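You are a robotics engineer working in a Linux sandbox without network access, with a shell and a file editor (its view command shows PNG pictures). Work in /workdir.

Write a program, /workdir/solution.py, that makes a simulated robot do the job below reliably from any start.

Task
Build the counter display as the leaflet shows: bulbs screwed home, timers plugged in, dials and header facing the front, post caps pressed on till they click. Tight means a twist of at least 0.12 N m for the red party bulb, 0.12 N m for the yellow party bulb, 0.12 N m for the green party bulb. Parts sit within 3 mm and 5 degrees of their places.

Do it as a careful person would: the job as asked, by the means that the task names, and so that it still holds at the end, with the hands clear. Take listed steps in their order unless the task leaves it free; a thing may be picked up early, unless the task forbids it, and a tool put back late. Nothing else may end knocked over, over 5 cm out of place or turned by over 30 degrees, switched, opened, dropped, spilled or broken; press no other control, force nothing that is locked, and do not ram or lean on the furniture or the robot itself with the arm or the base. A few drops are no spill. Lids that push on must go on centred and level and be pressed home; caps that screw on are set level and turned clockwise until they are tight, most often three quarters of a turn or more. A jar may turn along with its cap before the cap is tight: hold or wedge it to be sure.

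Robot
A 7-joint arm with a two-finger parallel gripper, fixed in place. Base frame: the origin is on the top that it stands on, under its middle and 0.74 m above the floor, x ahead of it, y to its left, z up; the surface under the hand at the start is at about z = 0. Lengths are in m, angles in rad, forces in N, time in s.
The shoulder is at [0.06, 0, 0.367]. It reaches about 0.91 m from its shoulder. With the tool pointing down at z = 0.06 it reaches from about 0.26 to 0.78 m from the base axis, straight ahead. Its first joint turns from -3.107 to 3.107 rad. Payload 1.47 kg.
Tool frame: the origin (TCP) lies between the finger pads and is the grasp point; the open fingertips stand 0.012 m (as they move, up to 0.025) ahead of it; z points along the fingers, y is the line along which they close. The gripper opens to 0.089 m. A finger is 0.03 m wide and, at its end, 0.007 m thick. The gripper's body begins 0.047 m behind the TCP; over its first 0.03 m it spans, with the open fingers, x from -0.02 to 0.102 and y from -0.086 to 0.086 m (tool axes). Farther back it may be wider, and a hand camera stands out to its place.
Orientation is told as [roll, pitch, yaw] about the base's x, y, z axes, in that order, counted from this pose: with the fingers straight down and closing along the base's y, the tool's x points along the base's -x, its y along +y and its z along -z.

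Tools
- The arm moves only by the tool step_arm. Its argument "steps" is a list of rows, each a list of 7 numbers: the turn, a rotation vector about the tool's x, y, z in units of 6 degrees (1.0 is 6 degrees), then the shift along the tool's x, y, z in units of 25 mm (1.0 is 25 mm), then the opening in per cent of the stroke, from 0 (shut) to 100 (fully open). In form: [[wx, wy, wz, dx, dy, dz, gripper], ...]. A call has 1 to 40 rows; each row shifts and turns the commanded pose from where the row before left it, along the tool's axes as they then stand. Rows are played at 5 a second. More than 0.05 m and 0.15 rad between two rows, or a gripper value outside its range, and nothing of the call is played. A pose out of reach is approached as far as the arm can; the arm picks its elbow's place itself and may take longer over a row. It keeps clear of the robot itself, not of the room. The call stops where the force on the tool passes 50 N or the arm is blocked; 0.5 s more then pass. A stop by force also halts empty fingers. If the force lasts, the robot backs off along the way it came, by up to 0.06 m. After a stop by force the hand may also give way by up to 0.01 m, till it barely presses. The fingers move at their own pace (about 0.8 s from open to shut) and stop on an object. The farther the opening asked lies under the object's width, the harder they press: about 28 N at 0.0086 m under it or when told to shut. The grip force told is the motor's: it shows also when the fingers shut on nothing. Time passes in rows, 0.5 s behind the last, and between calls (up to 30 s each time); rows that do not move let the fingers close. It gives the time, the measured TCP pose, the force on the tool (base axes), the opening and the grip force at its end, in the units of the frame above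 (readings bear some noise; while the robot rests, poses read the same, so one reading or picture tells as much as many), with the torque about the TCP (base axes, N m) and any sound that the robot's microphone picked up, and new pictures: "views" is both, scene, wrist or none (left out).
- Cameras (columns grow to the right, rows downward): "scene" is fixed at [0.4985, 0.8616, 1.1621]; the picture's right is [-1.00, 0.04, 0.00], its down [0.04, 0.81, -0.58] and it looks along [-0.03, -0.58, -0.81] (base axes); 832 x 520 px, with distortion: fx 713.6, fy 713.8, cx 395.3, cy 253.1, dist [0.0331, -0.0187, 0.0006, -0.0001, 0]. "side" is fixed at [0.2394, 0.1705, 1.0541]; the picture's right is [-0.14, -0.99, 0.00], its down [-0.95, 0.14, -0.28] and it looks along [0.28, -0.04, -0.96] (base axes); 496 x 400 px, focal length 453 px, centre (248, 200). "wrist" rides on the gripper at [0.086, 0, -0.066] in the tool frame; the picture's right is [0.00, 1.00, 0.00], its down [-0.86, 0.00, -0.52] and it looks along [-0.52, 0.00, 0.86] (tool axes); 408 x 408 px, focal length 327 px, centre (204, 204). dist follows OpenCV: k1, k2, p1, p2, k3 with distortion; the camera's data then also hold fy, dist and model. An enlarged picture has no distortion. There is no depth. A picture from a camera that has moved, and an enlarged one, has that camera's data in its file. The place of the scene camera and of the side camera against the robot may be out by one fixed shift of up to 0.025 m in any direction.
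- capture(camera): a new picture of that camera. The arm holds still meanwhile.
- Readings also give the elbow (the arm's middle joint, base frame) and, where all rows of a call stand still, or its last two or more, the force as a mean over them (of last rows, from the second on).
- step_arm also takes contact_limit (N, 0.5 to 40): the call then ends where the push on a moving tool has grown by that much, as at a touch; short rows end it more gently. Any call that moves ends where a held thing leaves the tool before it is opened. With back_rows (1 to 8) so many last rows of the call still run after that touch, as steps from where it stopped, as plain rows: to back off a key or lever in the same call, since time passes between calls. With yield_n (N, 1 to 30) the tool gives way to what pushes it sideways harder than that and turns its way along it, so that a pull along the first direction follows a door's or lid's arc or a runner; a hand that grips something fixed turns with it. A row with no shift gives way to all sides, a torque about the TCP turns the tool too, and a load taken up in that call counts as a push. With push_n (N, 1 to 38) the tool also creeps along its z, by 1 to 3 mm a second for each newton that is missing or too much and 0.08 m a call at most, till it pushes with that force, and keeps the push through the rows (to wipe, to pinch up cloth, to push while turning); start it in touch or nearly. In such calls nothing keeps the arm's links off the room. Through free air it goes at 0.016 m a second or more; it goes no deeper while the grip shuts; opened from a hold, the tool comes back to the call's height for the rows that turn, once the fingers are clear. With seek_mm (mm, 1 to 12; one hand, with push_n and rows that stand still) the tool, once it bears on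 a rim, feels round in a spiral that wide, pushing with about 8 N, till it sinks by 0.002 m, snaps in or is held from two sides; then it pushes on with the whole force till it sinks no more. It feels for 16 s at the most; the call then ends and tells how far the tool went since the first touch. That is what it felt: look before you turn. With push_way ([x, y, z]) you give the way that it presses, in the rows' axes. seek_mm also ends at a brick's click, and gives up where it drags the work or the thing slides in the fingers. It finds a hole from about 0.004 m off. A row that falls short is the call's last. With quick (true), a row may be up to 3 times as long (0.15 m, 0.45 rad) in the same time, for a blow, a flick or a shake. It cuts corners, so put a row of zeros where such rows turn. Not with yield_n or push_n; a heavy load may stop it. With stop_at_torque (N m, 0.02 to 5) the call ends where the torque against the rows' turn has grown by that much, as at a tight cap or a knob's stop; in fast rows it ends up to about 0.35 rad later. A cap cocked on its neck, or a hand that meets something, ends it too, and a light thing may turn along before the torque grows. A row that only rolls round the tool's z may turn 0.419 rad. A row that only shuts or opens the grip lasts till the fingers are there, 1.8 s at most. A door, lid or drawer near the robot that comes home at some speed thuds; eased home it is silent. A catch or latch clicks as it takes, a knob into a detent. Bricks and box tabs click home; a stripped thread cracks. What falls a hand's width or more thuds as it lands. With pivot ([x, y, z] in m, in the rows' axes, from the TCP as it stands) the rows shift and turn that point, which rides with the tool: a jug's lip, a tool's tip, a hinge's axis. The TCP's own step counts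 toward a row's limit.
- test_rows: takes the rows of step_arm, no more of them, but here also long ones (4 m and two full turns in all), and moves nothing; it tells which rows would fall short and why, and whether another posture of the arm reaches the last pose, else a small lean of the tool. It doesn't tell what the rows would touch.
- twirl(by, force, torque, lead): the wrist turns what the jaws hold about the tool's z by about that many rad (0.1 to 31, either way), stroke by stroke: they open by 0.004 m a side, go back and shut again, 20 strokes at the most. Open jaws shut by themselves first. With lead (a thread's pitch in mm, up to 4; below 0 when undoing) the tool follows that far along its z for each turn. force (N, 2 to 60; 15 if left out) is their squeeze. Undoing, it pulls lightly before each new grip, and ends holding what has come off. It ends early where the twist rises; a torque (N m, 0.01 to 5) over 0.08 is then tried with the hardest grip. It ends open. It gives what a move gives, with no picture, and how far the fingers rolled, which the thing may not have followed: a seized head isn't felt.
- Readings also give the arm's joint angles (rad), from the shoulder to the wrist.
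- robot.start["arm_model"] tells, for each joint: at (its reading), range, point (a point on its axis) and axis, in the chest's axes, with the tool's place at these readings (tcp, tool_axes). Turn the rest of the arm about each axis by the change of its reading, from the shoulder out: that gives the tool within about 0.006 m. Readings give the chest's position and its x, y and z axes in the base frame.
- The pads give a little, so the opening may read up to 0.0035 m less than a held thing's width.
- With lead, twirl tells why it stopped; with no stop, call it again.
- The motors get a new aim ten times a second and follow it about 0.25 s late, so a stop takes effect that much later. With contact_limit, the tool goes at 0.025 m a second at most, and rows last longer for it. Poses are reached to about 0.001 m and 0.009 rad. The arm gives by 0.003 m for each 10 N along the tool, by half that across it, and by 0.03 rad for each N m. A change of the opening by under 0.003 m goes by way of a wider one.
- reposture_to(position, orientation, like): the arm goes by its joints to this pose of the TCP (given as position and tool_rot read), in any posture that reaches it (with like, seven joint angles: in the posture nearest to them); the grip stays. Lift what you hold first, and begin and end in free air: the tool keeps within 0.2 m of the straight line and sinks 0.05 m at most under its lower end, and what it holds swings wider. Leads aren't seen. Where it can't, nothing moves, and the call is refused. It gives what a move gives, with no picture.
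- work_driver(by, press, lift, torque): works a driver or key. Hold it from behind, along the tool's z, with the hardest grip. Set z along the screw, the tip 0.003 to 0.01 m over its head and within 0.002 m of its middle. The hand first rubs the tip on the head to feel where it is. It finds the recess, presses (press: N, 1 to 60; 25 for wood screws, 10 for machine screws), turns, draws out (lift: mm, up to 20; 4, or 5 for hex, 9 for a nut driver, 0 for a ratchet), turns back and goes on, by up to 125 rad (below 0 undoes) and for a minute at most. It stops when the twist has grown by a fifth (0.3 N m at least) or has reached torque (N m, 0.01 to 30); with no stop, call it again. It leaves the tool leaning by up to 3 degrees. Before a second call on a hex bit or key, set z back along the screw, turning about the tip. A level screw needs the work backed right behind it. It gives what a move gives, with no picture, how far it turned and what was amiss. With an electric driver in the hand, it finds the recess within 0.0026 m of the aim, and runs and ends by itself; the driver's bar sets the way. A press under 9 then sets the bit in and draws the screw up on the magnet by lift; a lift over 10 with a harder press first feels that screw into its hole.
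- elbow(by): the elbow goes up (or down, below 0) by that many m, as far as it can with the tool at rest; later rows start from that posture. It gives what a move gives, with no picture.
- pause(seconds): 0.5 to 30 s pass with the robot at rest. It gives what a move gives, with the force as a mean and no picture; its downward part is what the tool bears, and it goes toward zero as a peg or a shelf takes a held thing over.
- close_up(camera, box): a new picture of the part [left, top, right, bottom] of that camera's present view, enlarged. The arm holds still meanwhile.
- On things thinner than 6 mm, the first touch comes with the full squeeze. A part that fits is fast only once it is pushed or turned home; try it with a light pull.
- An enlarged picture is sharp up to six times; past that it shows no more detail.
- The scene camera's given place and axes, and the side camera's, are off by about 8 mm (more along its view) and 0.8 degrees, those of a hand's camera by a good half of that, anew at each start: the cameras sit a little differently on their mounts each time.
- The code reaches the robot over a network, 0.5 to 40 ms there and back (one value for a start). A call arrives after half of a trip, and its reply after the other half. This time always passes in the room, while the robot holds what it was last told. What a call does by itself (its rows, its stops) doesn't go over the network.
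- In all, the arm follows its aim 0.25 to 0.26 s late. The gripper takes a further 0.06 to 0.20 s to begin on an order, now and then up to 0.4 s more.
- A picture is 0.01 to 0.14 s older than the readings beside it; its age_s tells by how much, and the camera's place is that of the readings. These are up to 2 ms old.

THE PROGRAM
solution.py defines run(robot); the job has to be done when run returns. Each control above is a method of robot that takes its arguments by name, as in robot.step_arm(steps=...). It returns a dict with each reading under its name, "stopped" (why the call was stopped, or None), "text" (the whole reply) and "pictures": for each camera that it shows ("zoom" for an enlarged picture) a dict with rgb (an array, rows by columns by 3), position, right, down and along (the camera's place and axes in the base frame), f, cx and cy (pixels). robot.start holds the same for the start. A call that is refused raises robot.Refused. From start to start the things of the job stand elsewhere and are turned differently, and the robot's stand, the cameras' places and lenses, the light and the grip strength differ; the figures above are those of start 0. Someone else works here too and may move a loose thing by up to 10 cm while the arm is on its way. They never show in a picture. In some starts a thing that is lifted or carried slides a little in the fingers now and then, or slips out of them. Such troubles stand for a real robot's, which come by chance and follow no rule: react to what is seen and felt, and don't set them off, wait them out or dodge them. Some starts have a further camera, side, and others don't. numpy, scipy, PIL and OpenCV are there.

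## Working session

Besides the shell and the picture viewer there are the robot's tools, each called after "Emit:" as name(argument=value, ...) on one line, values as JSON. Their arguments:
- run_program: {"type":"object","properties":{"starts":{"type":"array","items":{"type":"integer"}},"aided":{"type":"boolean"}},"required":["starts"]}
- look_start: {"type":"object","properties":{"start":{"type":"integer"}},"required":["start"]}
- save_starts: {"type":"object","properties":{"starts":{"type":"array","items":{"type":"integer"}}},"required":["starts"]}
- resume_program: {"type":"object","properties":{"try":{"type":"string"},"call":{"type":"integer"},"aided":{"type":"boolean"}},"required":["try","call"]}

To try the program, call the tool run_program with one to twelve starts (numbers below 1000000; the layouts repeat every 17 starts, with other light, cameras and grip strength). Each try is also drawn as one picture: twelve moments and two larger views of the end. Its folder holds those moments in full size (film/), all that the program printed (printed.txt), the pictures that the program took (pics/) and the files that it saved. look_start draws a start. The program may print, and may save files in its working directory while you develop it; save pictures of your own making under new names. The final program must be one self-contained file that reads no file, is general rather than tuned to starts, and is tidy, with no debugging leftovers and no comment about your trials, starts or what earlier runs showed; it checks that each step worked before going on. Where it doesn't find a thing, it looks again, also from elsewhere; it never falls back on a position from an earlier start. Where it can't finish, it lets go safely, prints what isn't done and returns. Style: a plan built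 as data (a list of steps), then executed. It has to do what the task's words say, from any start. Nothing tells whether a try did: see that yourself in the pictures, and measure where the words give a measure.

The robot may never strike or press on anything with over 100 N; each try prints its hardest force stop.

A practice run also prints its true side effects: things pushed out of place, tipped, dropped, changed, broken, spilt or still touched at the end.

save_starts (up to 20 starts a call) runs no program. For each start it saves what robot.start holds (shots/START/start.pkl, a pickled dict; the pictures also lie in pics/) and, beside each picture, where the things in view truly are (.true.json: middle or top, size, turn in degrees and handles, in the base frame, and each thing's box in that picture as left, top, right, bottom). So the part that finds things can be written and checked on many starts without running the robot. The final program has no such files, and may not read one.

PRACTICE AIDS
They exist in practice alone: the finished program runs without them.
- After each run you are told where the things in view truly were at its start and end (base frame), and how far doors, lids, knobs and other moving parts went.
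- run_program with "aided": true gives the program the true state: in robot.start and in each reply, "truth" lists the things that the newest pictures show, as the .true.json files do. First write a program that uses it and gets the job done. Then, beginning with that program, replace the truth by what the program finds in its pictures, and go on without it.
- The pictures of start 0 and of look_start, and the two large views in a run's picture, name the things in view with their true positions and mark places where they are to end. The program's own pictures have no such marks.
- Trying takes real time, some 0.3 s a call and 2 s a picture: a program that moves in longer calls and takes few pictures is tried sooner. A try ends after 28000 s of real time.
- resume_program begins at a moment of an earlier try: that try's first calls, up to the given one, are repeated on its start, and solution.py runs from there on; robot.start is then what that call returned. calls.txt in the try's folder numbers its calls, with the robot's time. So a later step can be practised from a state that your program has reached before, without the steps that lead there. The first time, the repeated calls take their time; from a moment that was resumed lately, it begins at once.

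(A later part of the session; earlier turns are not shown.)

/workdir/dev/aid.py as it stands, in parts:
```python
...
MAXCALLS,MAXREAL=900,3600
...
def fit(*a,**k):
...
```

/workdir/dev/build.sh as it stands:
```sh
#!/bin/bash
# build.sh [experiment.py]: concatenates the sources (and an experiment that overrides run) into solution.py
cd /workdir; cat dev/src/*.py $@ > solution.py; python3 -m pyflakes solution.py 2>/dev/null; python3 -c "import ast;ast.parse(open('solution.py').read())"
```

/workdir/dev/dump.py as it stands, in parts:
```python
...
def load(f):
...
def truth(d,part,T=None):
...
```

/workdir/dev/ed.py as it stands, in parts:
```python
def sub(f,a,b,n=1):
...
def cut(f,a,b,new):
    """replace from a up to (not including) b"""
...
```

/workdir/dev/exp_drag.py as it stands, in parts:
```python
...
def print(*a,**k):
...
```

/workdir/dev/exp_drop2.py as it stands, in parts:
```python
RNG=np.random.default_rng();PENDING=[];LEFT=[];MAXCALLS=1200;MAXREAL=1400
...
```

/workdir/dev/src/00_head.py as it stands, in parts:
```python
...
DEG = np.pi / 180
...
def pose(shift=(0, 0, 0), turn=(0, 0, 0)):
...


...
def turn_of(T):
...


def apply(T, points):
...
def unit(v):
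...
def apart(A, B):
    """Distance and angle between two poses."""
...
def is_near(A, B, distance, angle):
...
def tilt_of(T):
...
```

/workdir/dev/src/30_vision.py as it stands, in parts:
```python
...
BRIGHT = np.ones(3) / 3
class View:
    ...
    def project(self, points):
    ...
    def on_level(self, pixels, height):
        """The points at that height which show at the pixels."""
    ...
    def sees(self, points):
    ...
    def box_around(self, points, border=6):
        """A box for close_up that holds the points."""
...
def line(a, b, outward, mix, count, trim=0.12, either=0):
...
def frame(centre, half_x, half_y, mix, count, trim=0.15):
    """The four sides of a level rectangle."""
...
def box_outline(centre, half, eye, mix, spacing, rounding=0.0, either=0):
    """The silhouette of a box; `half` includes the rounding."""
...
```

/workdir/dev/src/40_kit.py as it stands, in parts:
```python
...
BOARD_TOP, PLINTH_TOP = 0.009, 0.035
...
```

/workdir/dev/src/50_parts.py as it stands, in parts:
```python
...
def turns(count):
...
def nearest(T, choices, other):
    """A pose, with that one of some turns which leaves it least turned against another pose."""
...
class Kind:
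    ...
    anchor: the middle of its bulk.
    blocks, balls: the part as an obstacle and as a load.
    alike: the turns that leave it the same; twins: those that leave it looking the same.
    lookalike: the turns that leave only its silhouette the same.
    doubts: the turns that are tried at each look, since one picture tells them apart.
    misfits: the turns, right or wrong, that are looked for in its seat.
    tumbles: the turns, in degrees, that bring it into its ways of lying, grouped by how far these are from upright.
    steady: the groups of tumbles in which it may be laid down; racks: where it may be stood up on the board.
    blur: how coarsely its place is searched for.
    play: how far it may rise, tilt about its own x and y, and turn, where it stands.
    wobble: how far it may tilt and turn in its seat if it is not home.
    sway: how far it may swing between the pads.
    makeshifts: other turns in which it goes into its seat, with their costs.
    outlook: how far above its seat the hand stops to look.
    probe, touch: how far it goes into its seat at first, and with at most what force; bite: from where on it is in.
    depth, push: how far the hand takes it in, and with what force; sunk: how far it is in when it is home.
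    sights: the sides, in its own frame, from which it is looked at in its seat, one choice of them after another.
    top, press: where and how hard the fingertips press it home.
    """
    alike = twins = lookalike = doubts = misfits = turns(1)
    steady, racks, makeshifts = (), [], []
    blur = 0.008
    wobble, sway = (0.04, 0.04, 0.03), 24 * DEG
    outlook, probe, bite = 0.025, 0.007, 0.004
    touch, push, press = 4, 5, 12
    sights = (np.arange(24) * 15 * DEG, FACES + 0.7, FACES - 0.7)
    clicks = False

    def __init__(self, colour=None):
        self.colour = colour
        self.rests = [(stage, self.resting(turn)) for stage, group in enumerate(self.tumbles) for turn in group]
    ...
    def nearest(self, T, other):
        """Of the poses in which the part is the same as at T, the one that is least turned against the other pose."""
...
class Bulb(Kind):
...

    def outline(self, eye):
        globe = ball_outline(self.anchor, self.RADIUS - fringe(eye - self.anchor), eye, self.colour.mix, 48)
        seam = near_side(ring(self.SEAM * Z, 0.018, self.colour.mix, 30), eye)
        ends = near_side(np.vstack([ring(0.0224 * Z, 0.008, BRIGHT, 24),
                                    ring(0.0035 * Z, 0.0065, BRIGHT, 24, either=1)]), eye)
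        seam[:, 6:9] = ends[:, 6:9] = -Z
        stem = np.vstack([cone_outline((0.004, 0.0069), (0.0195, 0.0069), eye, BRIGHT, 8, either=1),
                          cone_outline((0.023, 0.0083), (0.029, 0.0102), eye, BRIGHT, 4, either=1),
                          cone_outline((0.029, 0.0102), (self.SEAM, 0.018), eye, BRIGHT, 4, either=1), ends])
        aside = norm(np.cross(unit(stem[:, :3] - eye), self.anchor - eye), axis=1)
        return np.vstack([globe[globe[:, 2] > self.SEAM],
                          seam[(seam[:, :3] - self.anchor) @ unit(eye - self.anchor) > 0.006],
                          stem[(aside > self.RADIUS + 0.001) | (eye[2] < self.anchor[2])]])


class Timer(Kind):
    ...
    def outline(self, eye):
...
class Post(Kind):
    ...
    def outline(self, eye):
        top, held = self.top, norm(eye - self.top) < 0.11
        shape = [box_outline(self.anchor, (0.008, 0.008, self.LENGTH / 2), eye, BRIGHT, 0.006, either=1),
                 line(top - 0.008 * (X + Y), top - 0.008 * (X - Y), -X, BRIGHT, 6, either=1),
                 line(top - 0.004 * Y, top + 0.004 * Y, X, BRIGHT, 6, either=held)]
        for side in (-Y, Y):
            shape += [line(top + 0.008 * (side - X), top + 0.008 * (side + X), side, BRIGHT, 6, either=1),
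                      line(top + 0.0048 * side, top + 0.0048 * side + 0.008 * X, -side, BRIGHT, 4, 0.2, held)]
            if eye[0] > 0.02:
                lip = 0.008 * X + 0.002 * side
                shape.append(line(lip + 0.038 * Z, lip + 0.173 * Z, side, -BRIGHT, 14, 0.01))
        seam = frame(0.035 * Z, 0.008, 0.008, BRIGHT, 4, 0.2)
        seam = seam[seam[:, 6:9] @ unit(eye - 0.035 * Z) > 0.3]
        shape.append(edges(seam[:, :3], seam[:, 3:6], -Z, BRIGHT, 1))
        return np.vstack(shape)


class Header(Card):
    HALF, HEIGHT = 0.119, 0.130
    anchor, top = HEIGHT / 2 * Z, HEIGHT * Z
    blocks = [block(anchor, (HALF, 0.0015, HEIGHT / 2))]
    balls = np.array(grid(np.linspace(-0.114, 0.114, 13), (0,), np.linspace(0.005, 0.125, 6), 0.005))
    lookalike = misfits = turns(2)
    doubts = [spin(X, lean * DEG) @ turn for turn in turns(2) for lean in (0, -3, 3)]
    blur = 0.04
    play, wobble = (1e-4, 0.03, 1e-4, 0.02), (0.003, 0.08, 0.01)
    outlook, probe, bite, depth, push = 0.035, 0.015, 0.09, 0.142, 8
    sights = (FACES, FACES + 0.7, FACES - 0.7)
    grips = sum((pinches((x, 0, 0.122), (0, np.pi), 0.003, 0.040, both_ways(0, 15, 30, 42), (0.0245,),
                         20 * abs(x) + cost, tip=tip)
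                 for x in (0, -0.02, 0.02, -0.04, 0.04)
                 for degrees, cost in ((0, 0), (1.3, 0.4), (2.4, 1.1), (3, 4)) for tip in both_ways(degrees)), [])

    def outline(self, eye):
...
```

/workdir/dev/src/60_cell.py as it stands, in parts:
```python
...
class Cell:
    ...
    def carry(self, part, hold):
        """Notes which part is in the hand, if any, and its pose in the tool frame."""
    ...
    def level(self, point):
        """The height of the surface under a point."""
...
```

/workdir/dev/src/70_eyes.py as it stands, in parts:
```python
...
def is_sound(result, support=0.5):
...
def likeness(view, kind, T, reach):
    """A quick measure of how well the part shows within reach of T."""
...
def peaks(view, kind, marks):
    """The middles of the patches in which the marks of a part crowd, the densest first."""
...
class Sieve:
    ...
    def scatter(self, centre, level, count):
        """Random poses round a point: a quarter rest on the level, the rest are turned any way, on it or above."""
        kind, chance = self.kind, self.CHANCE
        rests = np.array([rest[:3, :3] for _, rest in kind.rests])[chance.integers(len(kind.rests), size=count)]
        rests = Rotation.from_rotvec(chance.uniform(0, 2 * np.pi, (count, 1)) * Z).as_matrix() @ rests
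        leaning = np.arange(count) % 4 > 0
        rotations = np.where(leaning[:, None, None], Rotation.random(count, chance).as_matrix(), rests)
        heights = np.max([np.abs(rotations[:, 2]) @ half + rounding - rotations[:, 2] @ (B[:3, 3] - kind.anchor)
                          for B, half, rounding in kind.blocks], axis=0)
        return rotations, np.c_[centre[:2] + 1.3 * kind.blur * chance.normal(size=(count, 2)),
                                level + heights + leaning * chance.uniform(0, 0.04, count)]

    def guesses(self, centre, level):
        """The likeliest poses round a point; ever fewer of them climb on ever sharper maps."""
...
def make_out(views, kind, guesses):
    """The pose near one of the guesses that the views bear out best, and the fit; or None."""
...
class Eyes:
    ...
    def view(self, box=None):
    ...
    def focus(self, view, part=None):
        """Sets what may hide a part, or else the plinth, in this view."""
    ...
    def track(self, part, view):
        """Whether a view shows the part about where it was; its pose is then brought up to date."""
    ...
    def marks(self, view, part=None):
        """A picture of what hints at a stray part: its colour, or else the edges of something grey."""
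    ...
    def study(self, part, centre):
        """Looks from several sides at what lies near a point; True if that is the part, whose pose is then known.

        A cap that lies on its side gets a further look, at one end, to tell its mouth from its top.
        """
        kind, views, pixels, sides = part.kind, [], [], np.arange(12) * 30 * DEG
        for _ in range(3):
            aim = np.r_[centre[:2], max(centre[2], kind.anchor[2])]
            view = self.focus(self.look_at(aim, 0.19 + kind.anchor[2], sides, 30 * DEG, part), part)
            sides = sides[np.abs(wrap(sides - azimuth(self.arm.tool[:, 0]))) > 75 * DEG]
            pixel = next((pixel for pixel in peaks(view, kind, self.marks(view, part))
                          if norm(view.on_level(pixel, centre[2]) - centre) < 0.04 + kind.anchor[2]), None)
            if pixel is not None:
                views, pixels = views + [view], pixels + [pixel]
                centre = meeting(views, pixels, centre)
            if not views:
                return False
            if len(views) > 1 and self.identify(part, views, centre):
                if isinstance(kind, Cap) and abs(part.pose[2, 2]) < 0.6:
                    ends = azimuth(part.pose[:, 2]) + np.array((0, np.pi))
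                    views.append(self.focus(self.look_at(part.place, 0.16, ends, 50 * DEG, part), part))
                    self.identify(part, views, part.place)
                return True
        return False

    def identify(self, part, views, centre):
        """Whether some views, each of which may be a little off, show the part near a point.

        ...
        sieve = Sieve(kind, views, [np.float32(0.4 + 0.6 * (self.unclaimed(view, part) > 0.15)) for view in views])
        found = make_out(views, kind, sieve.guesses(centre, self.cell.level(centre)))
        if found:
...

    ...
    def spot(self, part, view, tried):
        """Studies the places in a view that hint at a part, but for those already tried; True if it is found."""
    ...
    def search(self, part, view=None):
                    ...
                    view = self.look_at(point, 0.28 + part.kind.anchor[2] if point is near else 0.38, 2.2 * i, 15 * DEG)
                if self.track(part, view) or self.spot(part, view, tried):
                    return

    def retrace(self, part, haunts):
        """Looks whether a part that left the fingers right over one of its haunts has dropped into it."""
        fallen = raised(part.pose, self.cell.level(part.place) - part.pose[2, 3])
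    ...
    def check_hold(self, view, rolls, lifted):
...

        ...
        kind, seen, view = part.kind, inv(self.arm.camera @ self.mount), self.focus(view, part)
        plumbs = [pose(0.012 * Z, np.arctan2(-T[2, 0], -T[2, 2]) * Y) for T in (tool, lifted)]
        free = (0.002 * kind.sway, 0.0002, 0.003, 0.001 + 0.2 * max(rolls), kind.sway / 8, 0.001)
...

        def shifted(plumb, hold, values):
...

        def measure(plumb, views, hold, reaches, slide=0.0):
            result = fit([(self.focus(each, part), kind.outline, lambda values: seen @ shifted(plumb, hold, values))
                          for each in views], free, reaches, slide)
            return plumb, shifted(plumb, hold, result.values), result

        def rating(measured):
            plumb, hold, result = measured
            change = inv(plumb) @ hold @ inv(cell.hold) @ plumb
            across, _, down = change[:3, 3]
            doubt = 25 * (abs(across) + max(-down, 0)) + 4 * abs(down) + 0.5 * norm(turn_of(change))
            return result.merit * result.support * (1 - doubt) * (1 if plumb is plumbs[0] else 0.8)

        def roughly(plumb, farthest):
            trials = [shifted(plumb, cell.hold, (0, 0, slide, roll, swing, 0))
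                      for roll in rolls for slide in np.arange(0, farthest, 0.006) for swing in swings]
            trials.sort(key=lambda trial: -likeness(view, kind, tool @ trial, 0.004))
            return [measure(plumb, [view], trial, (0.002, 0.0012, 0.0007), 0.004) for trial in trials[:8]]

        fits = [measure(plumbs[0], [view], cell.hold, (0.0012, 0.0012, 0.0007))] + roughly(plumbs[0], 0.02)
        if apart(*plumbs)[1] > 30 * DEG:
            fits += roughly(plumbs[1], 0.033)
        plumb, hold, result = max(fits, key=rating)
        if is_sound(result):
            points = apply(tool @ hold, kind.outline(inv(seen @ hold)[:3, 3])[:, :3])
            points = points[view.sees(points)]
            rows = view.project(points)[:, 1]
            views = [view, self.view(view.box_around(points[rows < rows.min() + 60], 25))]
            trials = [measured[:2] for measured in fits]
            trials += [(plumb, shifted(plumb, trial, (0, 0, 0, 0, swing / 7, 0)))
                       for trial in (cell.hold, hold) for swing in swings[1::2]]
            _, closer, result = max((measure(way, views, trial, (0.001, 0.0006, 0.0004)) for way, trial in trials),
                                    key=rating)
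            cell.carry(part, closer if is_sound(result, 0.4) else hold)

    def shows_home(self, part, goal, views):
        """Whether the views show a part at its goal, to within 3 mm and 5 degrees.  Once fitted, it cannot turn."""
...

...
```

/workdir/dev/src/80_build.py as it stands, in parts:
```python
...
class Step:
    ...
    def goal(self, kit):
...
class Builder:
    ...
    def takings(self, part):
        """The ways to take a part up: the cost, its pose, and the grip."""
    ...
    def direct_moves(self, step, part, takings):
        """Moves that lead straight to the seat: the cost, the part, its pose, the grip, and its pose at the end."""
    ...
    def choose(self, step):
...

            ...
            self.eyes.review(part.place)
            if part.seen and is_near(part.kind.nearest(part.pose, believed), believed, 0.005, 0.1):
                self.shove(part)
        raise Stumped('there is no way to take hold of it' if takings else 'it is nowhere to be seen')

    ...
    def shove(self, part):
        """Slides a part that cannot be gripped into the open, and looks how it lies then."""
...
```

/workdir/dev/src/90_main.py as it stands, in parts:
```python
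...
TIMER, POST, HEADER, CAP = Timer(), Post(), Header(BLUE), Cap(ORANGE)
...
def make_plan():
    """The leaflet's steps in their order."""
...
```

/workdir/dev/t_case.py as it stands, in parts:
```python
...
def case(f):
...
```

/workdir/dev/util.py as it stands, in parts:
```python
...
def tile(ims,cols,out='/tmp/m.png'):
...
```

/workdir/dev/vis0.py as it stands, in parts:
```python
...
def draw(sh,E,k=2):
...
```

```bash
cd /workdir/dev; export OMP_NUM_THREADS=1; sed -i '1d' t_tmp3.py; sed -i '1a import solution as S,builtins' t_tmp3.py; python3 t_tmp3.py; N=3 python3 t_reg.py hold post '06[0-9]'; python3 - <<'E'
from ed import *
cut('5',"        top, held = self.top, norm(eye - self.top) < 0.11","        seam = frame(0.035","""        top, held = self.top, norm(eye - self.top) < 0.11
        shape = [box_outline(self.anchor, (0.008, 0.008, self.LENGTH / 2), eye, BRIGHT, 0.006, either=1)]
        if held or unit(eye - top)[2] > 0.3:
            shape += [line(top - 0.008 * (X + Y), top - 0.008 * (X - Y), -X, BRIGHT, 6, either=1),
                      line(top - 0.004 * Y, top + 0.004 * Y, X, BRIGHT, 6, either=held)]
            for side in (-Y, Y):
                shape += [line(top + 0.008 * (side - X), top + 0.008 * (side + X), side, BRIGHT, 6, either=1),
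                          line(top + 0.0048 * side, top + 0.0048 * side + 0.008 * X, -side, BRIGHT, 4, 0.2, held)]
        if eye[0] > 0.02:
            shape += [line((0.008, y, 0.038), (0.008, y, 0.173), np.sign(y) * Y, -BRIGHT, 14, 0.01)
                      for y in (-0.002, 0.002)]
""")
E
bash build.sh;  N=3 python3 t_reg.py hold post '06[0-9]'
```

```text
052_start233/d0274_hold3.pkl
    ['7.2 sup 0.50 n 33', '7.9 sup 0.55 n 36']
    ['51.5 sup 0.85 n 94', '34.2 sup 0.71 n 94']
061_start241/d0286_hold4.pkl
    ['31.3 sup 0.89 n 42', '37.2 sup 0.92 n 60']
    ['41.1 sup 0.78 n 73', '65.3 sup 0.88 n 115']
061_start241/d0289_hold4.pkl
    ['21.9 sup 0.74 n 49', '17.3 sup 0.85 n 35']
    ['33.0 sup 0.73 n 63', '50.2 sup 0.82 n 112']
063_start258/d0277_hold4.pkl
    ['11.4 sup 0.58 n 37', '18.4 sup 0.76 n 47']
    ['20.5 sup 0.57 n 68', '37.3 sup 0.75 n 94']
063_start271/d0520_hold8.pkl
    ['12.7 sup 0.56 n 42', '15.0 sup 0.68 n 54']
    ['18.4 sup 0.55 n 63', '43.1 sup 0.78 n 127']
## post 60 fails 0 mean [-0.44  0.02 -1.92] xy50/90 [0.94 1.96] z50/90 [0.45 4.08] tilt50/90 [ 0.47 36.34] sup5/25/50 [0.53 0.6  0.66]
   063:255:0527_hold9 True [ -1.1  -1.1 -15.1] dtilt -177.9/179 sup 0.68 n 102 
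   063:255:0519_hold9 True [ -1.7  -0.4 -13.5] dtilt -179.7/180 sup 0.69 n 105 
   063:255:0535_hold9 True [ -1.1  -0.6 -13.7] dtilt -178.4/179 sup 0.66 n 99 
## post 60 fails 0 mean [-0.41 -0.03 -1.99] xy50/90 [0.94 1.79] z50/90 [0.46 7.72] tilt50/90 [ 0.48 35.08] sup5/25/50 [0.54 0.6  0.67]
   063:255:0527_hold9 True [ -1.1  -1.1 -15.1] dtilt -177.9/179 sup 0.68 n 102 
   063:255:0519_hold9 True [ -1.7  -0.4 -13.5] dtilt -179.7/180 sup 0.69 n 105 
   063:255:0535_hold9 True [ -1.1  -0.6 -13.7] dtilt -178.4/179 sup 0.66 n 99 
```

```bash
cd /workdir/dev; export OMP_NUM_THREADS=1; python3 - <<'E'
from ed import *
sub('5',"if held or unit(eye - top)[2] > 0.3:","if norm(eye[:2]) < 0.14 or unit(eye - top)[2] > 0.3:")
sub('5','''    def outline(self, eye):
        top, held =''','''    def outline(self, eye):
        """The profile at its top only counts from near by or from beyond that end."""
        top, held =''')
cut('7','        def measure(plumb, views','    def shows_home','''        def measure(plumb, views, hold, reaches, slide=0.0):
            result = fit([(self.focus(each, part), kind.outline, lambda values: seen @ shifted(plumb, hold, values))
                          for each in views], free, reaches, slide)
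            hold = shifted(plumb, hold, result.values)
            change = inv(plumb) @ hold @ inv(cell.hold) @ plumb
            across, _, down = change[:3, 3]
            doubt = 25 * (abs(across) + max(-down, 0)) + 4 * abs(down) + 0.5 * norm(turn_of(change))
            return result.merit * result.support * (1 - doubt), hold, result

        def roughly(plumb, farthest):
            trials = [shifted(plumb, cell.hold, (0, 0, slide, roll, swing, 0))
                      for roll in rolls for slide in np.arange(0, farthest, 0.006) for swing in swings]
            trials.sort(key=lambda trial: -likeness(view, kind, tool @ trial, 0.004))
            return [measure(plumb, [view], trial, (0.002, 0.0012, 0.0007), 0.004) for trial in trials[:8]]

        def best(fits):
            return max(fits, key=lambda measured: measured[0])

        fits = [measure(plumb, [view], cell.hold, (0.0012, 0.0012, 0.0007))] + roughly(plumb, 0.02)
        if apart(plumb, earlier)[1] > 30 * DEG and best(others := roughly(earlier, 0.033))[0] > 1.75 * best(fits)[0]:
            plumb, fits = earlier, others
        _, hold, result = best(fits)
        if is_sound(result):
            points = apply(tool @ hold, kind.outline(inv(seen @ hold)[:3, 3])[:, :3])
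            points = points[view.sees(points)]
            rows = view.project(points)[:, 1]
            views = [view, self.view(view.box_around(points[rows < rows.min() + 60], 25))]
            trials = [trial for _, trial, _ in fits] + [shifted(plumb, trial, (0, 0, 0, 0, swing / 7, 0))
                                                        for trial in (cell.hold, hold) for swing in swings[1::2]]
            _, closer, result = best(measure(plumb, views, trial, (0.001, 0.0006, 0.0004)) for trial in trials)
            cell.carry(part, closer if is_sound(result, 0.4) else hold)

''')
sub('7',"plumbs = [pose(0.012 * Z, np.arctan2(-T[2, 0], -T[2, 2]) * Y) for T in (tool, lifted)]","plumb, earlier = (pose(0.012 * Z, np.arctan2(-T[2, 0], -T[2, 2]) * Y) for T in (tool, lifted))")
E
bash build.sh; python3 t_tmp.py; N=2 python3 t_reg.py confirm post '0[56][0-9]'; cat > t_tmp4.py <<'E'
from dump import *
from multiprocessing import Pool
def one(f):
    d,eyes,views,part=load(f);t,G=truth(d,part);goal=min([s.goal(d['kit']) for s in make_plan() if s.kind is POST],key=lambda g:norm(apply(g,POST.anchor)-t['centre']))
    if norm(apply(goal,POST.anchor)-t['centre'])>.004: return
    out=[]
    for M in (turns(4),POST.lookalike):
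        Post.misfits=M;part.pose=goal;part.fitted=False
        for n in range(1,len(views)+1):
            ok=eyes.shows_home(part,goal,views[:n])
            if ok: break
        out.append((bool(ok),n,part.seen,round(tilt_of(part.pose)/DEG/10)))
    return f[14:-4],t['tilt'],*out
with Pool(2) as p: R=[r for r in p.map(one,sorted(glob.glob('/workdir/runs/0[56]*/d*_confirm[89].pkl'))) if r]
print(len(R))
for r in R:
    if r[2]!=r[3] or not r[2][0]: print(*r)
E
python3 t_tmp4.py
```

```text
98 [2.53 2.26]
063_start258/d0277_hold4 Timer 28.2 1.0
## post 96 fails 6 mean [-0.13  0.09 -1.25] xy50/90 [0.64 1.2 ] z50/90 [0.74 3.45] tilt50/90 [0.11 0.23] sup5/25/50 [0.6  0.63 0.68]
   063:255:0474_confirm9 False [-1.1 -0.6 -1.9] dtilt -179.9/180 sup 0.60 n 181 views 3 mis 18.08
   063:265:0463_confirm8 False [-0.7 -0.8 -0.9] dtilt 0.2/0 sup 0.63 n 193 views 3 mis 18.00
97
052_start220/d0554_confirm8 0 (False, 3, True, 0) (False, 3, True, 0)
052_start221/d0555_confirm9 0 (False, 3, True, 0) (False, 3, True, 0)
052_start233/d0587_confirm9 0 (False, 3, True, 0) (False, 3, True, 0)
063_start255/d0474_confirm9 180 (False, 3, True, 0) (False, 3, True, 0)
063_start265/d0463_confirm8 0 (False, 3, True, 0) (False, 3, True, 0)
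063_start271/d0530_confirm8 0 (False, 3, True, 0) (False, 3, True, 0)
```

```bash
cd /workdir/dev; export OMP_NUM_THREADS=1; cp -r src bak/src_064; cat exp_hdrop.py; python3 - <<'E'
from ed import *
sub('7',"""        rests = Rotation.from_rotvec(chance.uniform(0, 2 * np.pi, (count, 1)) * Z).as_matrix() @ rests
        leaning = np.arange(count) % 4 > 0
""","""        rests = Rotation.from_euler('ZX', chance.uniform(-1, 1, (count, 2)) * (np.pi, kind.tipping)).as_matrix() @ rests
        leaning = np.arange(count) % 4 > 2 * bool(kind.tipping)
""")
sub('7',"a quarter rest on the level, the rest are turned any way, on it or above","some rest on the level, the others are turned any way, on it or above")
sub('5',"    blur = 0.008\n","    blur, tipping = 0.008, 0.0\n")
sub('5',"    blur = 0.04\n","    blur, tipping = 0.04, 45 * DEG\n")
sub('5',"    blur: how coarsely its place is searched for.","    blur: how coarsely its place is searched for; tipping: how far it is apt to be tipped over its long edge.")
sub('5',"    lookalike = misfits = turns(2)\n    doubts = [spin","    lookalike = misfits = turns(2)\n    twins = turns(1) + [pose(top, np.pi * Y)]\n    doubts = [spin")
E
bash build.sh; cat > t_tmp2.py <<'E'
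from dump import *
from multiprocessing import Pool
def one(f):
    d,eyes,views,part=load(f);part.seen=False;t,G=truth(d,part);kind=part.kind;P=part.pose;o=[]
    for off in ((.02,-.015,0),(-.03,.03,0)):
        part.seen=False;part.pose=P
        r=eyes.identify(part,views,np.array(t['centre'])+off);o.append((r,(1000*(part.place-t['centre'])).round().tolist(),round(tilt_of(part.pose)/DEG)))
    ims=[]
    for v in views:
        m=eyes.marks(v);ims.append(np.hstack([draw(v,[]),np.dstack([(255*m).astype('uint8')]*3)])[::2,::2])
        o.append([round(1000*norm(v.on_level(p,t['centre'][2])-t['centre'])) for p in itertools.islice(peaks(v,kind,4*m),3)])
    return f[21:26],t['tilt'],o,ims
with Pool(2) as p: R=p.map(one,sorted(glob.glob('/workdir/runs/061_start2[45][382]/d*fallen*')))
for r in R: print(*r[:3])
tile([i for r in R if r[1]<60 for i in r[3]],3)
E
time python3 t_tmp2.py
```

```text
CHANCE={Bulb:0,Timer:.15,Ticket:.3,Post:0,Header:1,Cap:0}
class Done(Exception): pass
_retrace=Eyes.retrace
def retrace(self,part,haunts):
    _retrace(self,part,haunts)
    if part.kind is HEADER:
        self.cell.open_to(STROKE);self.arm.robot.capture(camera='scene')
        v=self.look_at(np.r_[part.place[:2],.04],.45,None,15*DEG,margin=.05);dump('first',self,[v],part)
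        t=[t for t in SPY.things if t['name']=='header board'][0];vs=[];sides=np.arange(12)*30*DEG
        for _ in range(3):
            vs.append(self.look_at(np.array(t['centre']),.36,sides,30*DEG,margin=.05));sides=sides[np.abs(wrap(sides-azimuth(self.arm.tool[:,0])))>75*DEG]
        dump('fallen',self,vs,part);self.arm.robot.capture(camera='scene');raise Done(SPY.kit(t['centre']),t['yaw'],t['tilt'])
Eyes.retrace=retrace
def verdict(*a): return ''
rt242 79 [(True, [-0.0, -0.0, 1.0], 78), (True, [-0.0, -0.0, 1.0], 78), [477, 81, 223], [90, 178, 158], [143]]
rt243 34 [(True, [0.0, -0.0, 0.0], 34), (True, [0.0, -0.0, 0.0], 34), [133], [483, 444, 340], [426, 105]]
rt248 13 [(True, [-1.0, 0.0, -1.0], 13), (True, [-1.0, 0.0, -1.0], 13), [454, 149, 522], [426, 315, 307], [485, 146, 202]]
rt252 25 [(True, [1.0, 1.0, 0.0], 25), (True, [1.0, 1.0, 0.0], 25), [139, 516], [511, 60], [486, 468, 118]]
real	0m14.521s
user	0m26.374s
sys	0m1.092s
```

View /tmp/m.png

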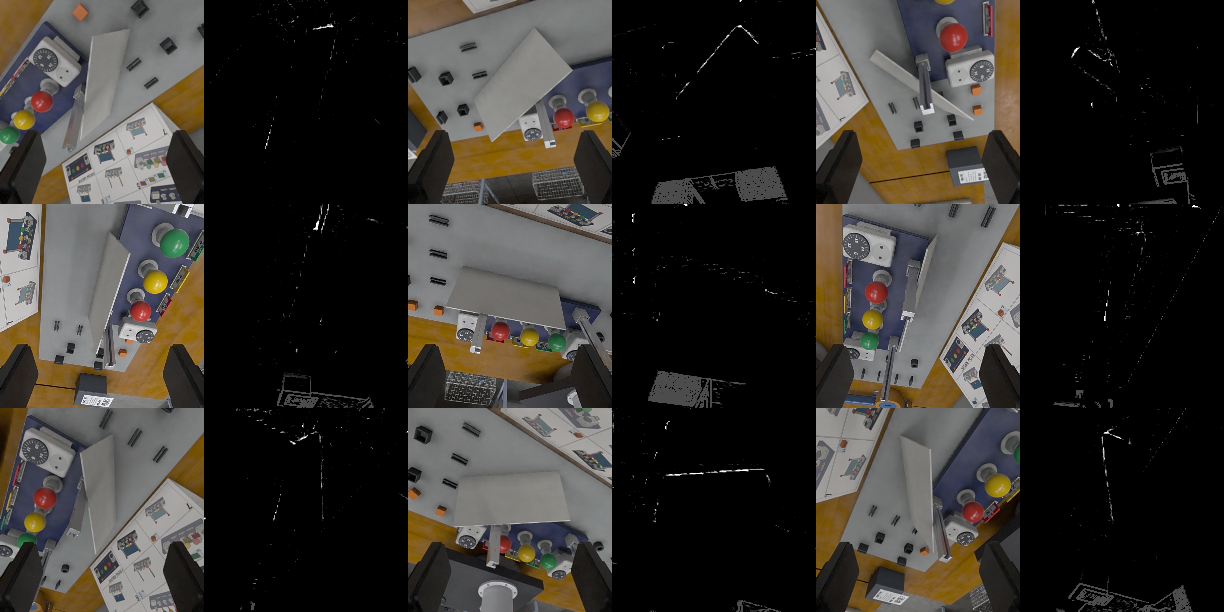

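```bash
cd /workdir/dev; export OMP_NUM_THREADS=1; head -c 900 exp_edge.py; echo; ls -la exp_edge.py exp_hdr.py; cat > t_tmp.py <<'E'
from dump import *
for f in sorted(glob.glob('/workdir/runs/061_start*/d*fallen*')):
    d,eyes,views,part=load(f);t,G=truth(d,part);K=inv(d['kit']);P=part.place;part.seen=False
    r=eyes.identify(part,views,np.r_[P[:2],.04]);C=apply(K@part.pose,np.array([(x,0,z) for x in(-.119,.119) for z in (0,.13)]))
    print(f[23:26],'drop',(1000*apply(K,P)).round(),'true',(1000*apply(K,t['centre'])).round(),t['tilt'],r,round(1000*norm(part.place-t['centre'])),'print up' if part.pose[2,1]<0 else 'back up','corner z',(1000*C[:,2]).round(),'top dir',(K@part.pose)[:2,2].round(1))
E
python3 t_tmp.py; sed -n '/^def hand_pose/,/^class/p;/^def finger_balls/,/^def hand_pose/p' src/10_kin.py src/00_head.py | head -60; grep -n 'def tip_reach' -A6 src/*.py
```

```text
ONLY=('ticket',)
Ticket.grips=[g for g in Ticket.grips if g.width>0.01]
_feel=Builder.feel
def feel(self):
    f=lambda:1000*apply(inv(self.cell.kit),(self.arm.tool@self.cell.hold)[:3,3])
    a=f();_feel(self);self.cell.held.pose=self.arm.tool@self.cell.hold;print(' feel',SPY.n,a,'->',f(),self.arm.stopped,SPY.err(self.cell.held))
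Builder.feel=feel

-rw-r--r-- 1 agent agent  350 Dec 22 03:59 exp_edge.py
-rw-r--r-- 1 agent agent 4450 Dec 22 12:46 exp_hdr.py
238 drop [-77.  92.  74.] true [-156.  185.   16.] 90 True 6 print up corner z [11. 11. 10. 10.] top dir [0. 1.]
240 drop [-254.  135.   74.] true [-234.  136.   24.] 96 True 1 back up corner z [38. 24. 25. 10.] top dir [ 1.  -0.2]
242 drop [-234.  135.   74.] true [-240.  140.   24.] 79 True 1 back up corner z [11. 37. 13. 39.] top dir [ 1.  -0.1]
243 drop [-135.  122.   74.] true [-171.   87.   64.] 34 True 0 back up corner z [ 10. 118.  11. 118.] top dir [ 0.3 -0.5]
244 drop [-296.  122.   74.] true [-251.   97.   26.] 95 True 1 back up corner z [40. 30. 22. 11.] top dir [ 0.9 -0.3]
245 drop [-376.  164.   74.] true [-383.  150.   38.] 92 True 1 back up corner z [40. 35. 43. 37.] top dir [1. 0.]
246 drop [-272.  132.   74.] true [-260.   81.   34.] 84 True 1 back up corner z [36. 51. 18. 34.] top dir [ 0.8 -0.6]
248 drop [-19.  73. 100.] true [-71.  90.  73.] 13 False 61 print up corner z [ 36. 166.  34. 164.] top dir [0. 0.]
252 drop [-92. 124.  74.] true [-114.  114.   69.] 25 True 1 back up corner z [ 10. 128.  10. 128.] top dir [ 0.2 -0.3]
254 drop [-345.  110.   74.] true [-307.   68.   34.] 102 True 1 back up corner z [49. 23. 46. 20.] top dir [ 1.  -0.1]
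def finger_balls(gap):
    """The pads, the ribs on their backs, the two pivots and the knuckle of either finger."""
    tip, half = tip_reach(gap), gap / 2
    knuckle = np.arcsin((half - 0.009) / 0.055) + 27 * DEG
    parts = (((-0.012, -0.004, 0.004, 0.012), half + 0.004, tip - np.arange(0.004, 0.04, 0.007), 0.004),
             ((-0.003, 0.003), half + 0.0105, tip - np.arange(0.012, 0.04, 0.007), 0.0035),
             ((-0.007, 0.007), half + 0.011, [tip - 0.046], 0.009),
             ((-0.004, 0.004), half + 0.025, [tip - 0.061], 0.011),
             ((-0.002, 0.002), 0.035 + 0.048 * np.sin(knuckle), [0.048 * np.cos(knuckle) - 0.091], 0.009),
             ((0,), 0.035 + 0.03 * np.sin(knuckle + 0.1), [0.03 * np.cos(knuckle + 0.1) - 0.091], 0.011))
    return np.array([ball for xs, out, zs, radius in parts for ball in grid(xs, (-out, out), zs, radius)])


PALM_BALLS = np.array(
    grid((-0.016, 0.0225), np.linspace(-0.044, 0.044, 9), (-0.052,), 0.006)
    + grid((0.004,), (-0.03, -0.01, 0.01, 0.03), (-0.074,), 0.027)
    + grid((0.002,), (-0.025, 0, 0.025), (-0.095, -0.122), 0.033)
    + grid((-0.040,), (-0.008, 0.008), (-0.085, -0.105), 0.019)
    + [(0.093, 0, -0.079, 0.022), (0.072, 0, -0.102, 0.010), (0.056, 0, -0.114, 0.010), (0, -0.05, -0.15, 0.014),
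       (0, 0, -0.160, 0.045), (0, 0, -0.200, 0.047), (0, 0, -0.247, 0.055)])


def hand_balls(gap):
    """The hand as balls (x, y, z, radius) in the tool frame."""
    return np.vstack([finger_balls(gap), PALM_BALLS])


def finger_blocks(gap):
    """The fingers as they hide things from the hand camera."""
    tip = tip_reach(gap)
    return [block((0, side * (gap / 2 + out), tip - back), half) for side in (-1, 1) for out, back, half in (
        (0.004, 0.020, (0.0165, 0.0045, 0.021)), (0.012, 0.040, (0.012, 0.009, 0.017)),
        (0.030, 0.070, (0.018, 0.026, 0.020)))]


def block(centre, half, rounding=0.0):
    """A box with rounded edges; `half` does not include the rounding."""
    return pose(centre), np.array(half, float), rounding


def moved(T, blocks):
    return [(T @ B, half, rounding) for B, half, rounding in blocks]


def top_of(blocks):
    return max(B[2, 3] + np.abs(B[2, :3]) @ half + rounding for B, half, rounding in blocks)


def distances(points, B, half, rounding):
    """How far points are outside a block."""
    x, y, z = np.moveaxis(np.abs((points - B[:3, 3]) @ B[:3, :3]) - half, -1, 0)
    outside = np.sqrt(np.maximum(x, 0) ** 2 + np.maximum(y, 0) ** 2 + np.maximum(z, 0) ** 2)
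    return outside + np.minimum(np.maximum(np.maximum(x, y), z), 0) - rounding


def clearance(centres, radii, blocks):
    """The least gap to the blocks for each of n sets of balls (n, k, 3)."""
    least = np.ones(len(centres))
    if len(centres):
        middles = centres.mean(0)
src/10_kin.py:7:def tip_reach(gap):
src/10_kin.py-8-    """How far the fingertips stand ahead of the tool's origin at this opening."""
src/10_kin.py-9-    return np.sqrt(0.055 ** 2 - (gap / 2 - 0.009) ** 2) - 0.030
src/10_kin.py-10-
src/10_kin.py-11-
src/10_kin.py-12-def grid(xs, ys, zs, radius):
src/10_kin.py-13-    return [(*centre, radius) for centre in itertools.product(xs, ys, zs)]
```

```bash
cd /workdir/dev; export OMP_NUM_THREADS=1; python3 - <<'E'
from ed import *
sub('7',"""        A cap that lies on its side gets a further look, at one end, to tell its mouth from its top.
""","""        A view counts if it hints at the part; the header's back, which is as grey as the board, gives no such hint.
        A cap that lies on its side gets a further look, at one end, to tell its mouth from its top.
""")
sub('7',"""            if pixel is not None:
                views, pixels""","""            if isinstance(kind, Header):
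                views.append(view)
            elif pixel is not None:
                views, pixels""")
sub('7',"found = make_out(views, kind, sieve.guesses(centre, self.cell.level(centre)))","found = make_out(views, kind, sieve.guesses(centre, BOARD_TOP if kind.tipping else self.cell.level(centre)))")
sub('7',"""                if self.track(part, view) or self.spot(part, view, tried):
                    return
""","""                if self.track(part, view) or self.spot(part, view, tried):
                    return
                if point is near and isinstance(part.kind, Header) and self.study(part, near):
                    return
""")
E
bash build.sh; cat > t_tmp.py <<'E'
from t_case import *
from dump import load,truth
for f in sorted(glob.glob('/workdir/runs/061_start2[45][382]/d*fallen*')):
    d,eyes,views,part=load(f);t,G=truth(d,part);K=inv(d['kit']);P=part.place;part.seen=False
    r=eyes.identify(part,views,np.r_[P[:2],.04]);T=part.pose
    print(f[23:26],t['tilt'],r,round(1000*norm(part.place-t['centre'])),'track',[eyes.track(part,v) and round(1000*norm(part.place-t['centre'])) for v in views])
    b,p=case(f[14:]);p.pose=T;step=[s for s in b.plan if s.kind is HEADER][0];tk=b.takings(p);m=[m for m in b.direct_moves(step,p,tk) if np.isfinite(m[0])];print('   takings',len(tk),'direct',len(m),sorted(round(x[0],1) for x in m)[:3])
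E
python3 t_tmp.py
```

```text
242 79 True 1 track [1, 1, 1]
   takings 0 direct 0 []
243 34 True 0 track [0, 0, 0]
   takings 37 direct 26 [np.float64(2.1), np.float64(2.2), np.float64(2.9)]
248 13 True 1 track [1, 1, 2]
   takings 62 direct 61 [np.float64(0.7), np.float64(1.1), np.float64(1.1)]
252 25 True 1 track [1, 1, 1]
   takings 75 direct 49 [np.float64(1.7), np.float64(2.1), np.float64(2.1)]
```

```bash
cd /workdir/dev; python3 - <<'E'
from ed import *
sub('8',"""            if part.seen and is_near(part.kind.nearest(part.pose, believed), believed, 0.005, 0.1):
                self.shove(part)
""","""            unmoved = part.seen and is_near(part.kind.nearest(part.pose, believed), believed, 0.005, 0.1)
            if unmoved and not isinstance(part.kind, Header):
                self.shove(part)
""")
E
cat > exp_hnear.py <<'E'
CHANCE={Bulb:0,Timer:0,Ticket:0,Post:0,Header:.6,Cap:0};MAXCALLS=900;MAXREAL=1200
_take3=Builder.take
def take(self,part,grip):
    _take3(self,part,grip)
    if LEFT: LEFT[0]=RNG.uniform(.40,.55)
Builder.take=take
E
bash build.sh dev/aid.py dev/exp_drop2.py dev/exp_hnear.py; grep -h DROP ../runs/061_start24[38]/printed.txt ../runs/061_start252/printed.txt
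```

```text
DROP 208 at [-149.  -22.  181.]
DROP 510 at [-141.  121.  216.]
DROP 300 at [-244.   48.  147.]
DROP 390 at [-19.  72. 246.]
DROP 250 at [-246.  112.  124.]
DROP 411 at [-91. 124. 229.]
```

Emit:
run_program(starts=[272,273,274,275,276,278,279,280,284,285,286,287], aided=true)

```text
start 272: the program ran to its end; ended at 831 s after 522 calls; force stops 0; side effects: none; picture: runs/064_start272/film.png
truly, at the start (base frame, m): grooved post middle [0.694, 0.289, 0.098], turned -135.0 degrees; grooved post middle [0.764, 0.218, 0.098], turned -135.0 degrees; header board middle [0.786, 0.296, 0.074], turned -45.0 degrees; red price ticket middle [0.697, 0.172, 0.027], turned -135.0 degrees; yellow price ticket middle [0.747, 0.123, 0.027], turned -135.0 degrees; green price ticket middle [0.648, 0.222, 0.027], turned -135.0 degrees; post cap middle [0.63, 0.331, 0.018], turned -135.0 degrees; post cap middle [0.581, 0.282, 0.018], turned -135.0 degrees; red party bulb middle [0.372, -0.224, 0.048], turned -34.0 degrees; yellow party bulb middle [0.255, -0.079, 0.048], turned -135.0 degrees; green party bulb middle [0.319, -0.142, 0.048], turned -135.0 degrees; dial timer middle [0.199, -0.185, 0.04], turned -135.0 degrees; dial timer middle [0.291, -0.277, 0.04], turned -135.0 degrees; display plinth middle [0.443, 0.081, 0.04], turned -135.0 degrees; display kit board middle [0.492, 0.031, 0.019], turned -135.0 degrees; display leaflet middle [0.698, -0.152, 0.133], turned -135.0 degrees
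truly, at the end (base frame, m): grooved post middle [0.574, 0.118, 0.124], turned -135.0 degrees; grooved post middle [0.404, -0.051, 0.124], turned 45.0 degrees; header board middle [0.489, 0.034, 0.135], turned -135.0 degrees; red price ticket middle [0.447, 0.178, 0.053], turned -135.0 degrees; yellow price ticket middle [0.396, 0.127, 0.053], turned -135.0 degrees; green price ticket middle [0.345, 0.076, 0.053], turned -135.0 degrees; post cap middle [0.404, -0.051, 0.212], turned 135.0 degrees; post cap middle [0.574, 0.118, 0.212], turned 135.0 degrees; red party bulb middle [0.497, 0.128, 0.083], turned 38.0 degrees; yellow party bulb middle [0.446, 0.077, 0.083], turned -103.0 degrees; green party bulb middle [0.395, 0.026, 0.083], turned -105.0 degrees; dial timer middle [0.322, -0.008, 0.066], turned -135.0 degrees; dial timer middle [0.532, 0.201, 0.066], turned -135.0 degrees; display plinth middle [0.442, 0.08, 0.04], turned -135.0 degrees; display kit board middle [0.492, 0.031, 0.019], turned -135.0 degrees
                                                                                                                                                                                                                                                                                                                                                                                                                                                                                                                                                                                                                                                                                                                                                                                                                                                                                                                                                                                                                                                                                                                                                                                                                                                                                                                                                                                                              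                                                                                                                                                                                                                                                                                                                                                                                                                                                                                                                                                                                                                                                                                                                                                                                                                                                                                                                                                                                                                                                                                 plinth moved [0.1 0.4] worst (1.2, 'left timer') [] NOT DONE [] [] calls 522 real 782 cpu 77 pics 89

start 273: the program ran to its end; ended at 908 s after 544 calls; force stops 0; side effects: none; picture: runs/064_start273/film.png
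truly, at the start (base frame, m): grooved post middle [0.694, 0.289, 0.098], turned -135.0 degrees; grooved post middle [0.764, 0.218, 0.098], turned -135.0 degrees; header board middle [0.786, 0.296, 0.074], turned -45.0 degrees; red price ticket middle [0.697, 0.172, 0.027], turned -135.0 degrees; yellow price ticket middle [0.747, 0.123, 0.027], turned -135.0 degrees; green price ticket middle [0.648, 0.222, 0.027], turned -135.0 degrees; post cap middle [0.63, 0.331, 0.018], turned -135.0 degrees; post cap middle [0.583, 0.262, 0.018], turned -3.0 degrees; red party bulb middle [0.378, -0.227, 0.048], turned -43.0 degrees; yellow party bulb middle [0.255, -0.079, 0.048], turned -135.0 degrees; green party bulb middle [0.319, -0.142, 0.048], turned -135.0 degrees; dial timer middle [0.199, -0.185, 0.04], turned -135.0 degrees; dial timer middle [0.291, -0.277, 0.04], turned -135.0 degrees; display leaflet middle [0.683, -0.16, 0.133], turned -135.0 degrees; display kit board middle [0.492, 0.031, 0.019], turned -135.0 degrees; display plinth middle [0.443, 0.081, 0.04], turned -135.0 degrees
truly, at the end (base frame, m): grooved post middle [0.575, 0.118, 0.124], turned -134.0 degrees; grooved post middle [0.407, -0.054, 0.124], turned 46.0 degrees; header board middle [0.578, 0.037, 0.041], turned -152.0 degrees; red price ticket middle [0.447, 0.174, 0.053], turned -134.0 degrees; yellow price ticket middle [0.397, 0.123, 0.053], turned -134.0 degrees; green price ticket middle [0.347, 0.071, 0.053], turned -134.0 degrees; post cap middle [0.63, 0.332, 0.018], turned -135.0 degrees; post cap middle [0.583, 0.262, 0.018], turned -3.0 degrees; red party bulb middle [0.497, 0.127, 0.083], turned 125.0 degrees; yellow party bulb middle [0.447, 0.075, 0.083], turned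 -102.0 degrees; green party bulb middle [0.397, 0.023, 0.083], turned -103.0 degrees; dial timer middle [0.325, -0.011, 0.066], turned -134.0 degrees; dial timer middle [0.532, 0.2, 0.066], turned -134.0 degrees; display plinth middle [0.443, 0.078, 0.04], turned -134.0 degrees; display kit board middle [0.492, 0.031, 0.019], turned -135.0 degrees
                                                                                                                                                                                                                                                                                                                                                                                                                                                                                                                                                                                                                                                                                                                                                                                                                                                                                                                                                                                                                                                                                                                                                                                                                                                                                                                                                                                                                                                                                                                                                                                                                                                                                                                                                                                                                                                                                                                                                                                                                                               plinth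 moved [ 0.6 -0.6] worst (410.5, 'right cap') ['slot in the red ticket [ 0.2  2.2 -0. ] yaw 0 tilt 7', 'slot in the yellow ticket [-0.4  1.7 -0. ] yaw 0 tilt 7', 'slot in the green ticket [-0.3  1.8 -0. ] yaw 0 tilt 7', 'slide in the header [-64.3  59.6 -94. ] yaw -18 tilt 118', 'press on the left cap [-109.6  -93.1 -194. ] yaw 41 tilt 0', 'press on the right cap [-349.6  -93.1 -194. ] yaw 41 tilt 0'] NOT DONE ['slide in the header', 'press on the left cap', 'press on the right cap'] [] calls 544 real 816 cpu 98 pics 100

start 274: the program ran to its end; ended at 658 s after 401 calls; force stops 0; side effects: none; picture: runs/064_start274/film.png
truly, at the start (base frame, m): grooved post middle [0.286, 0.445, 0.098], turned -90.0 degrees; grooved post middle [0.386, 0.445, 0.098], turned -90.0 degrees; header board middle [0.346, 0.515, 0.074], turned 0.0 degrees; red price ticket middle [0.371, 0.365, 0.027], turned -90.0 degrees; yellow price ticket middle [0.441, 0.365, 0.027], turned -90.0 degrees; green price ticket middle [0.301, 0.365, 0.027], turned -90.0 degrees; post cap middle [0.211, 0.43, 0.018], turned -90.0 degrees; post cap middle [0.206, 0.375, 0.018], turned 6.0 degrees; red party bulb middle [0.425, -0.144, 0.048], turned -33.0 degrees; yellow party bulb middle [0.236, -0.125, 0.048], turned -90.0 degrees; green party bulb middle [0.326, -0.125, 0.048], turned -90.0 degrees; dial timer middle [0.271, -0.24, 0.04], turned -90.0 degrees; dial timer middle [0.395, -0.255, 0.04], turned -45.0 degrees; display leaflet middle [0.596, 0.12, 0.133], turned -90.0 degrees; display kit board middle [0.326, 0.12, 0.019], turned -90.0 degrees; display plinth middle [0.256, 0.12, 0.04], turned -90.0 degrees
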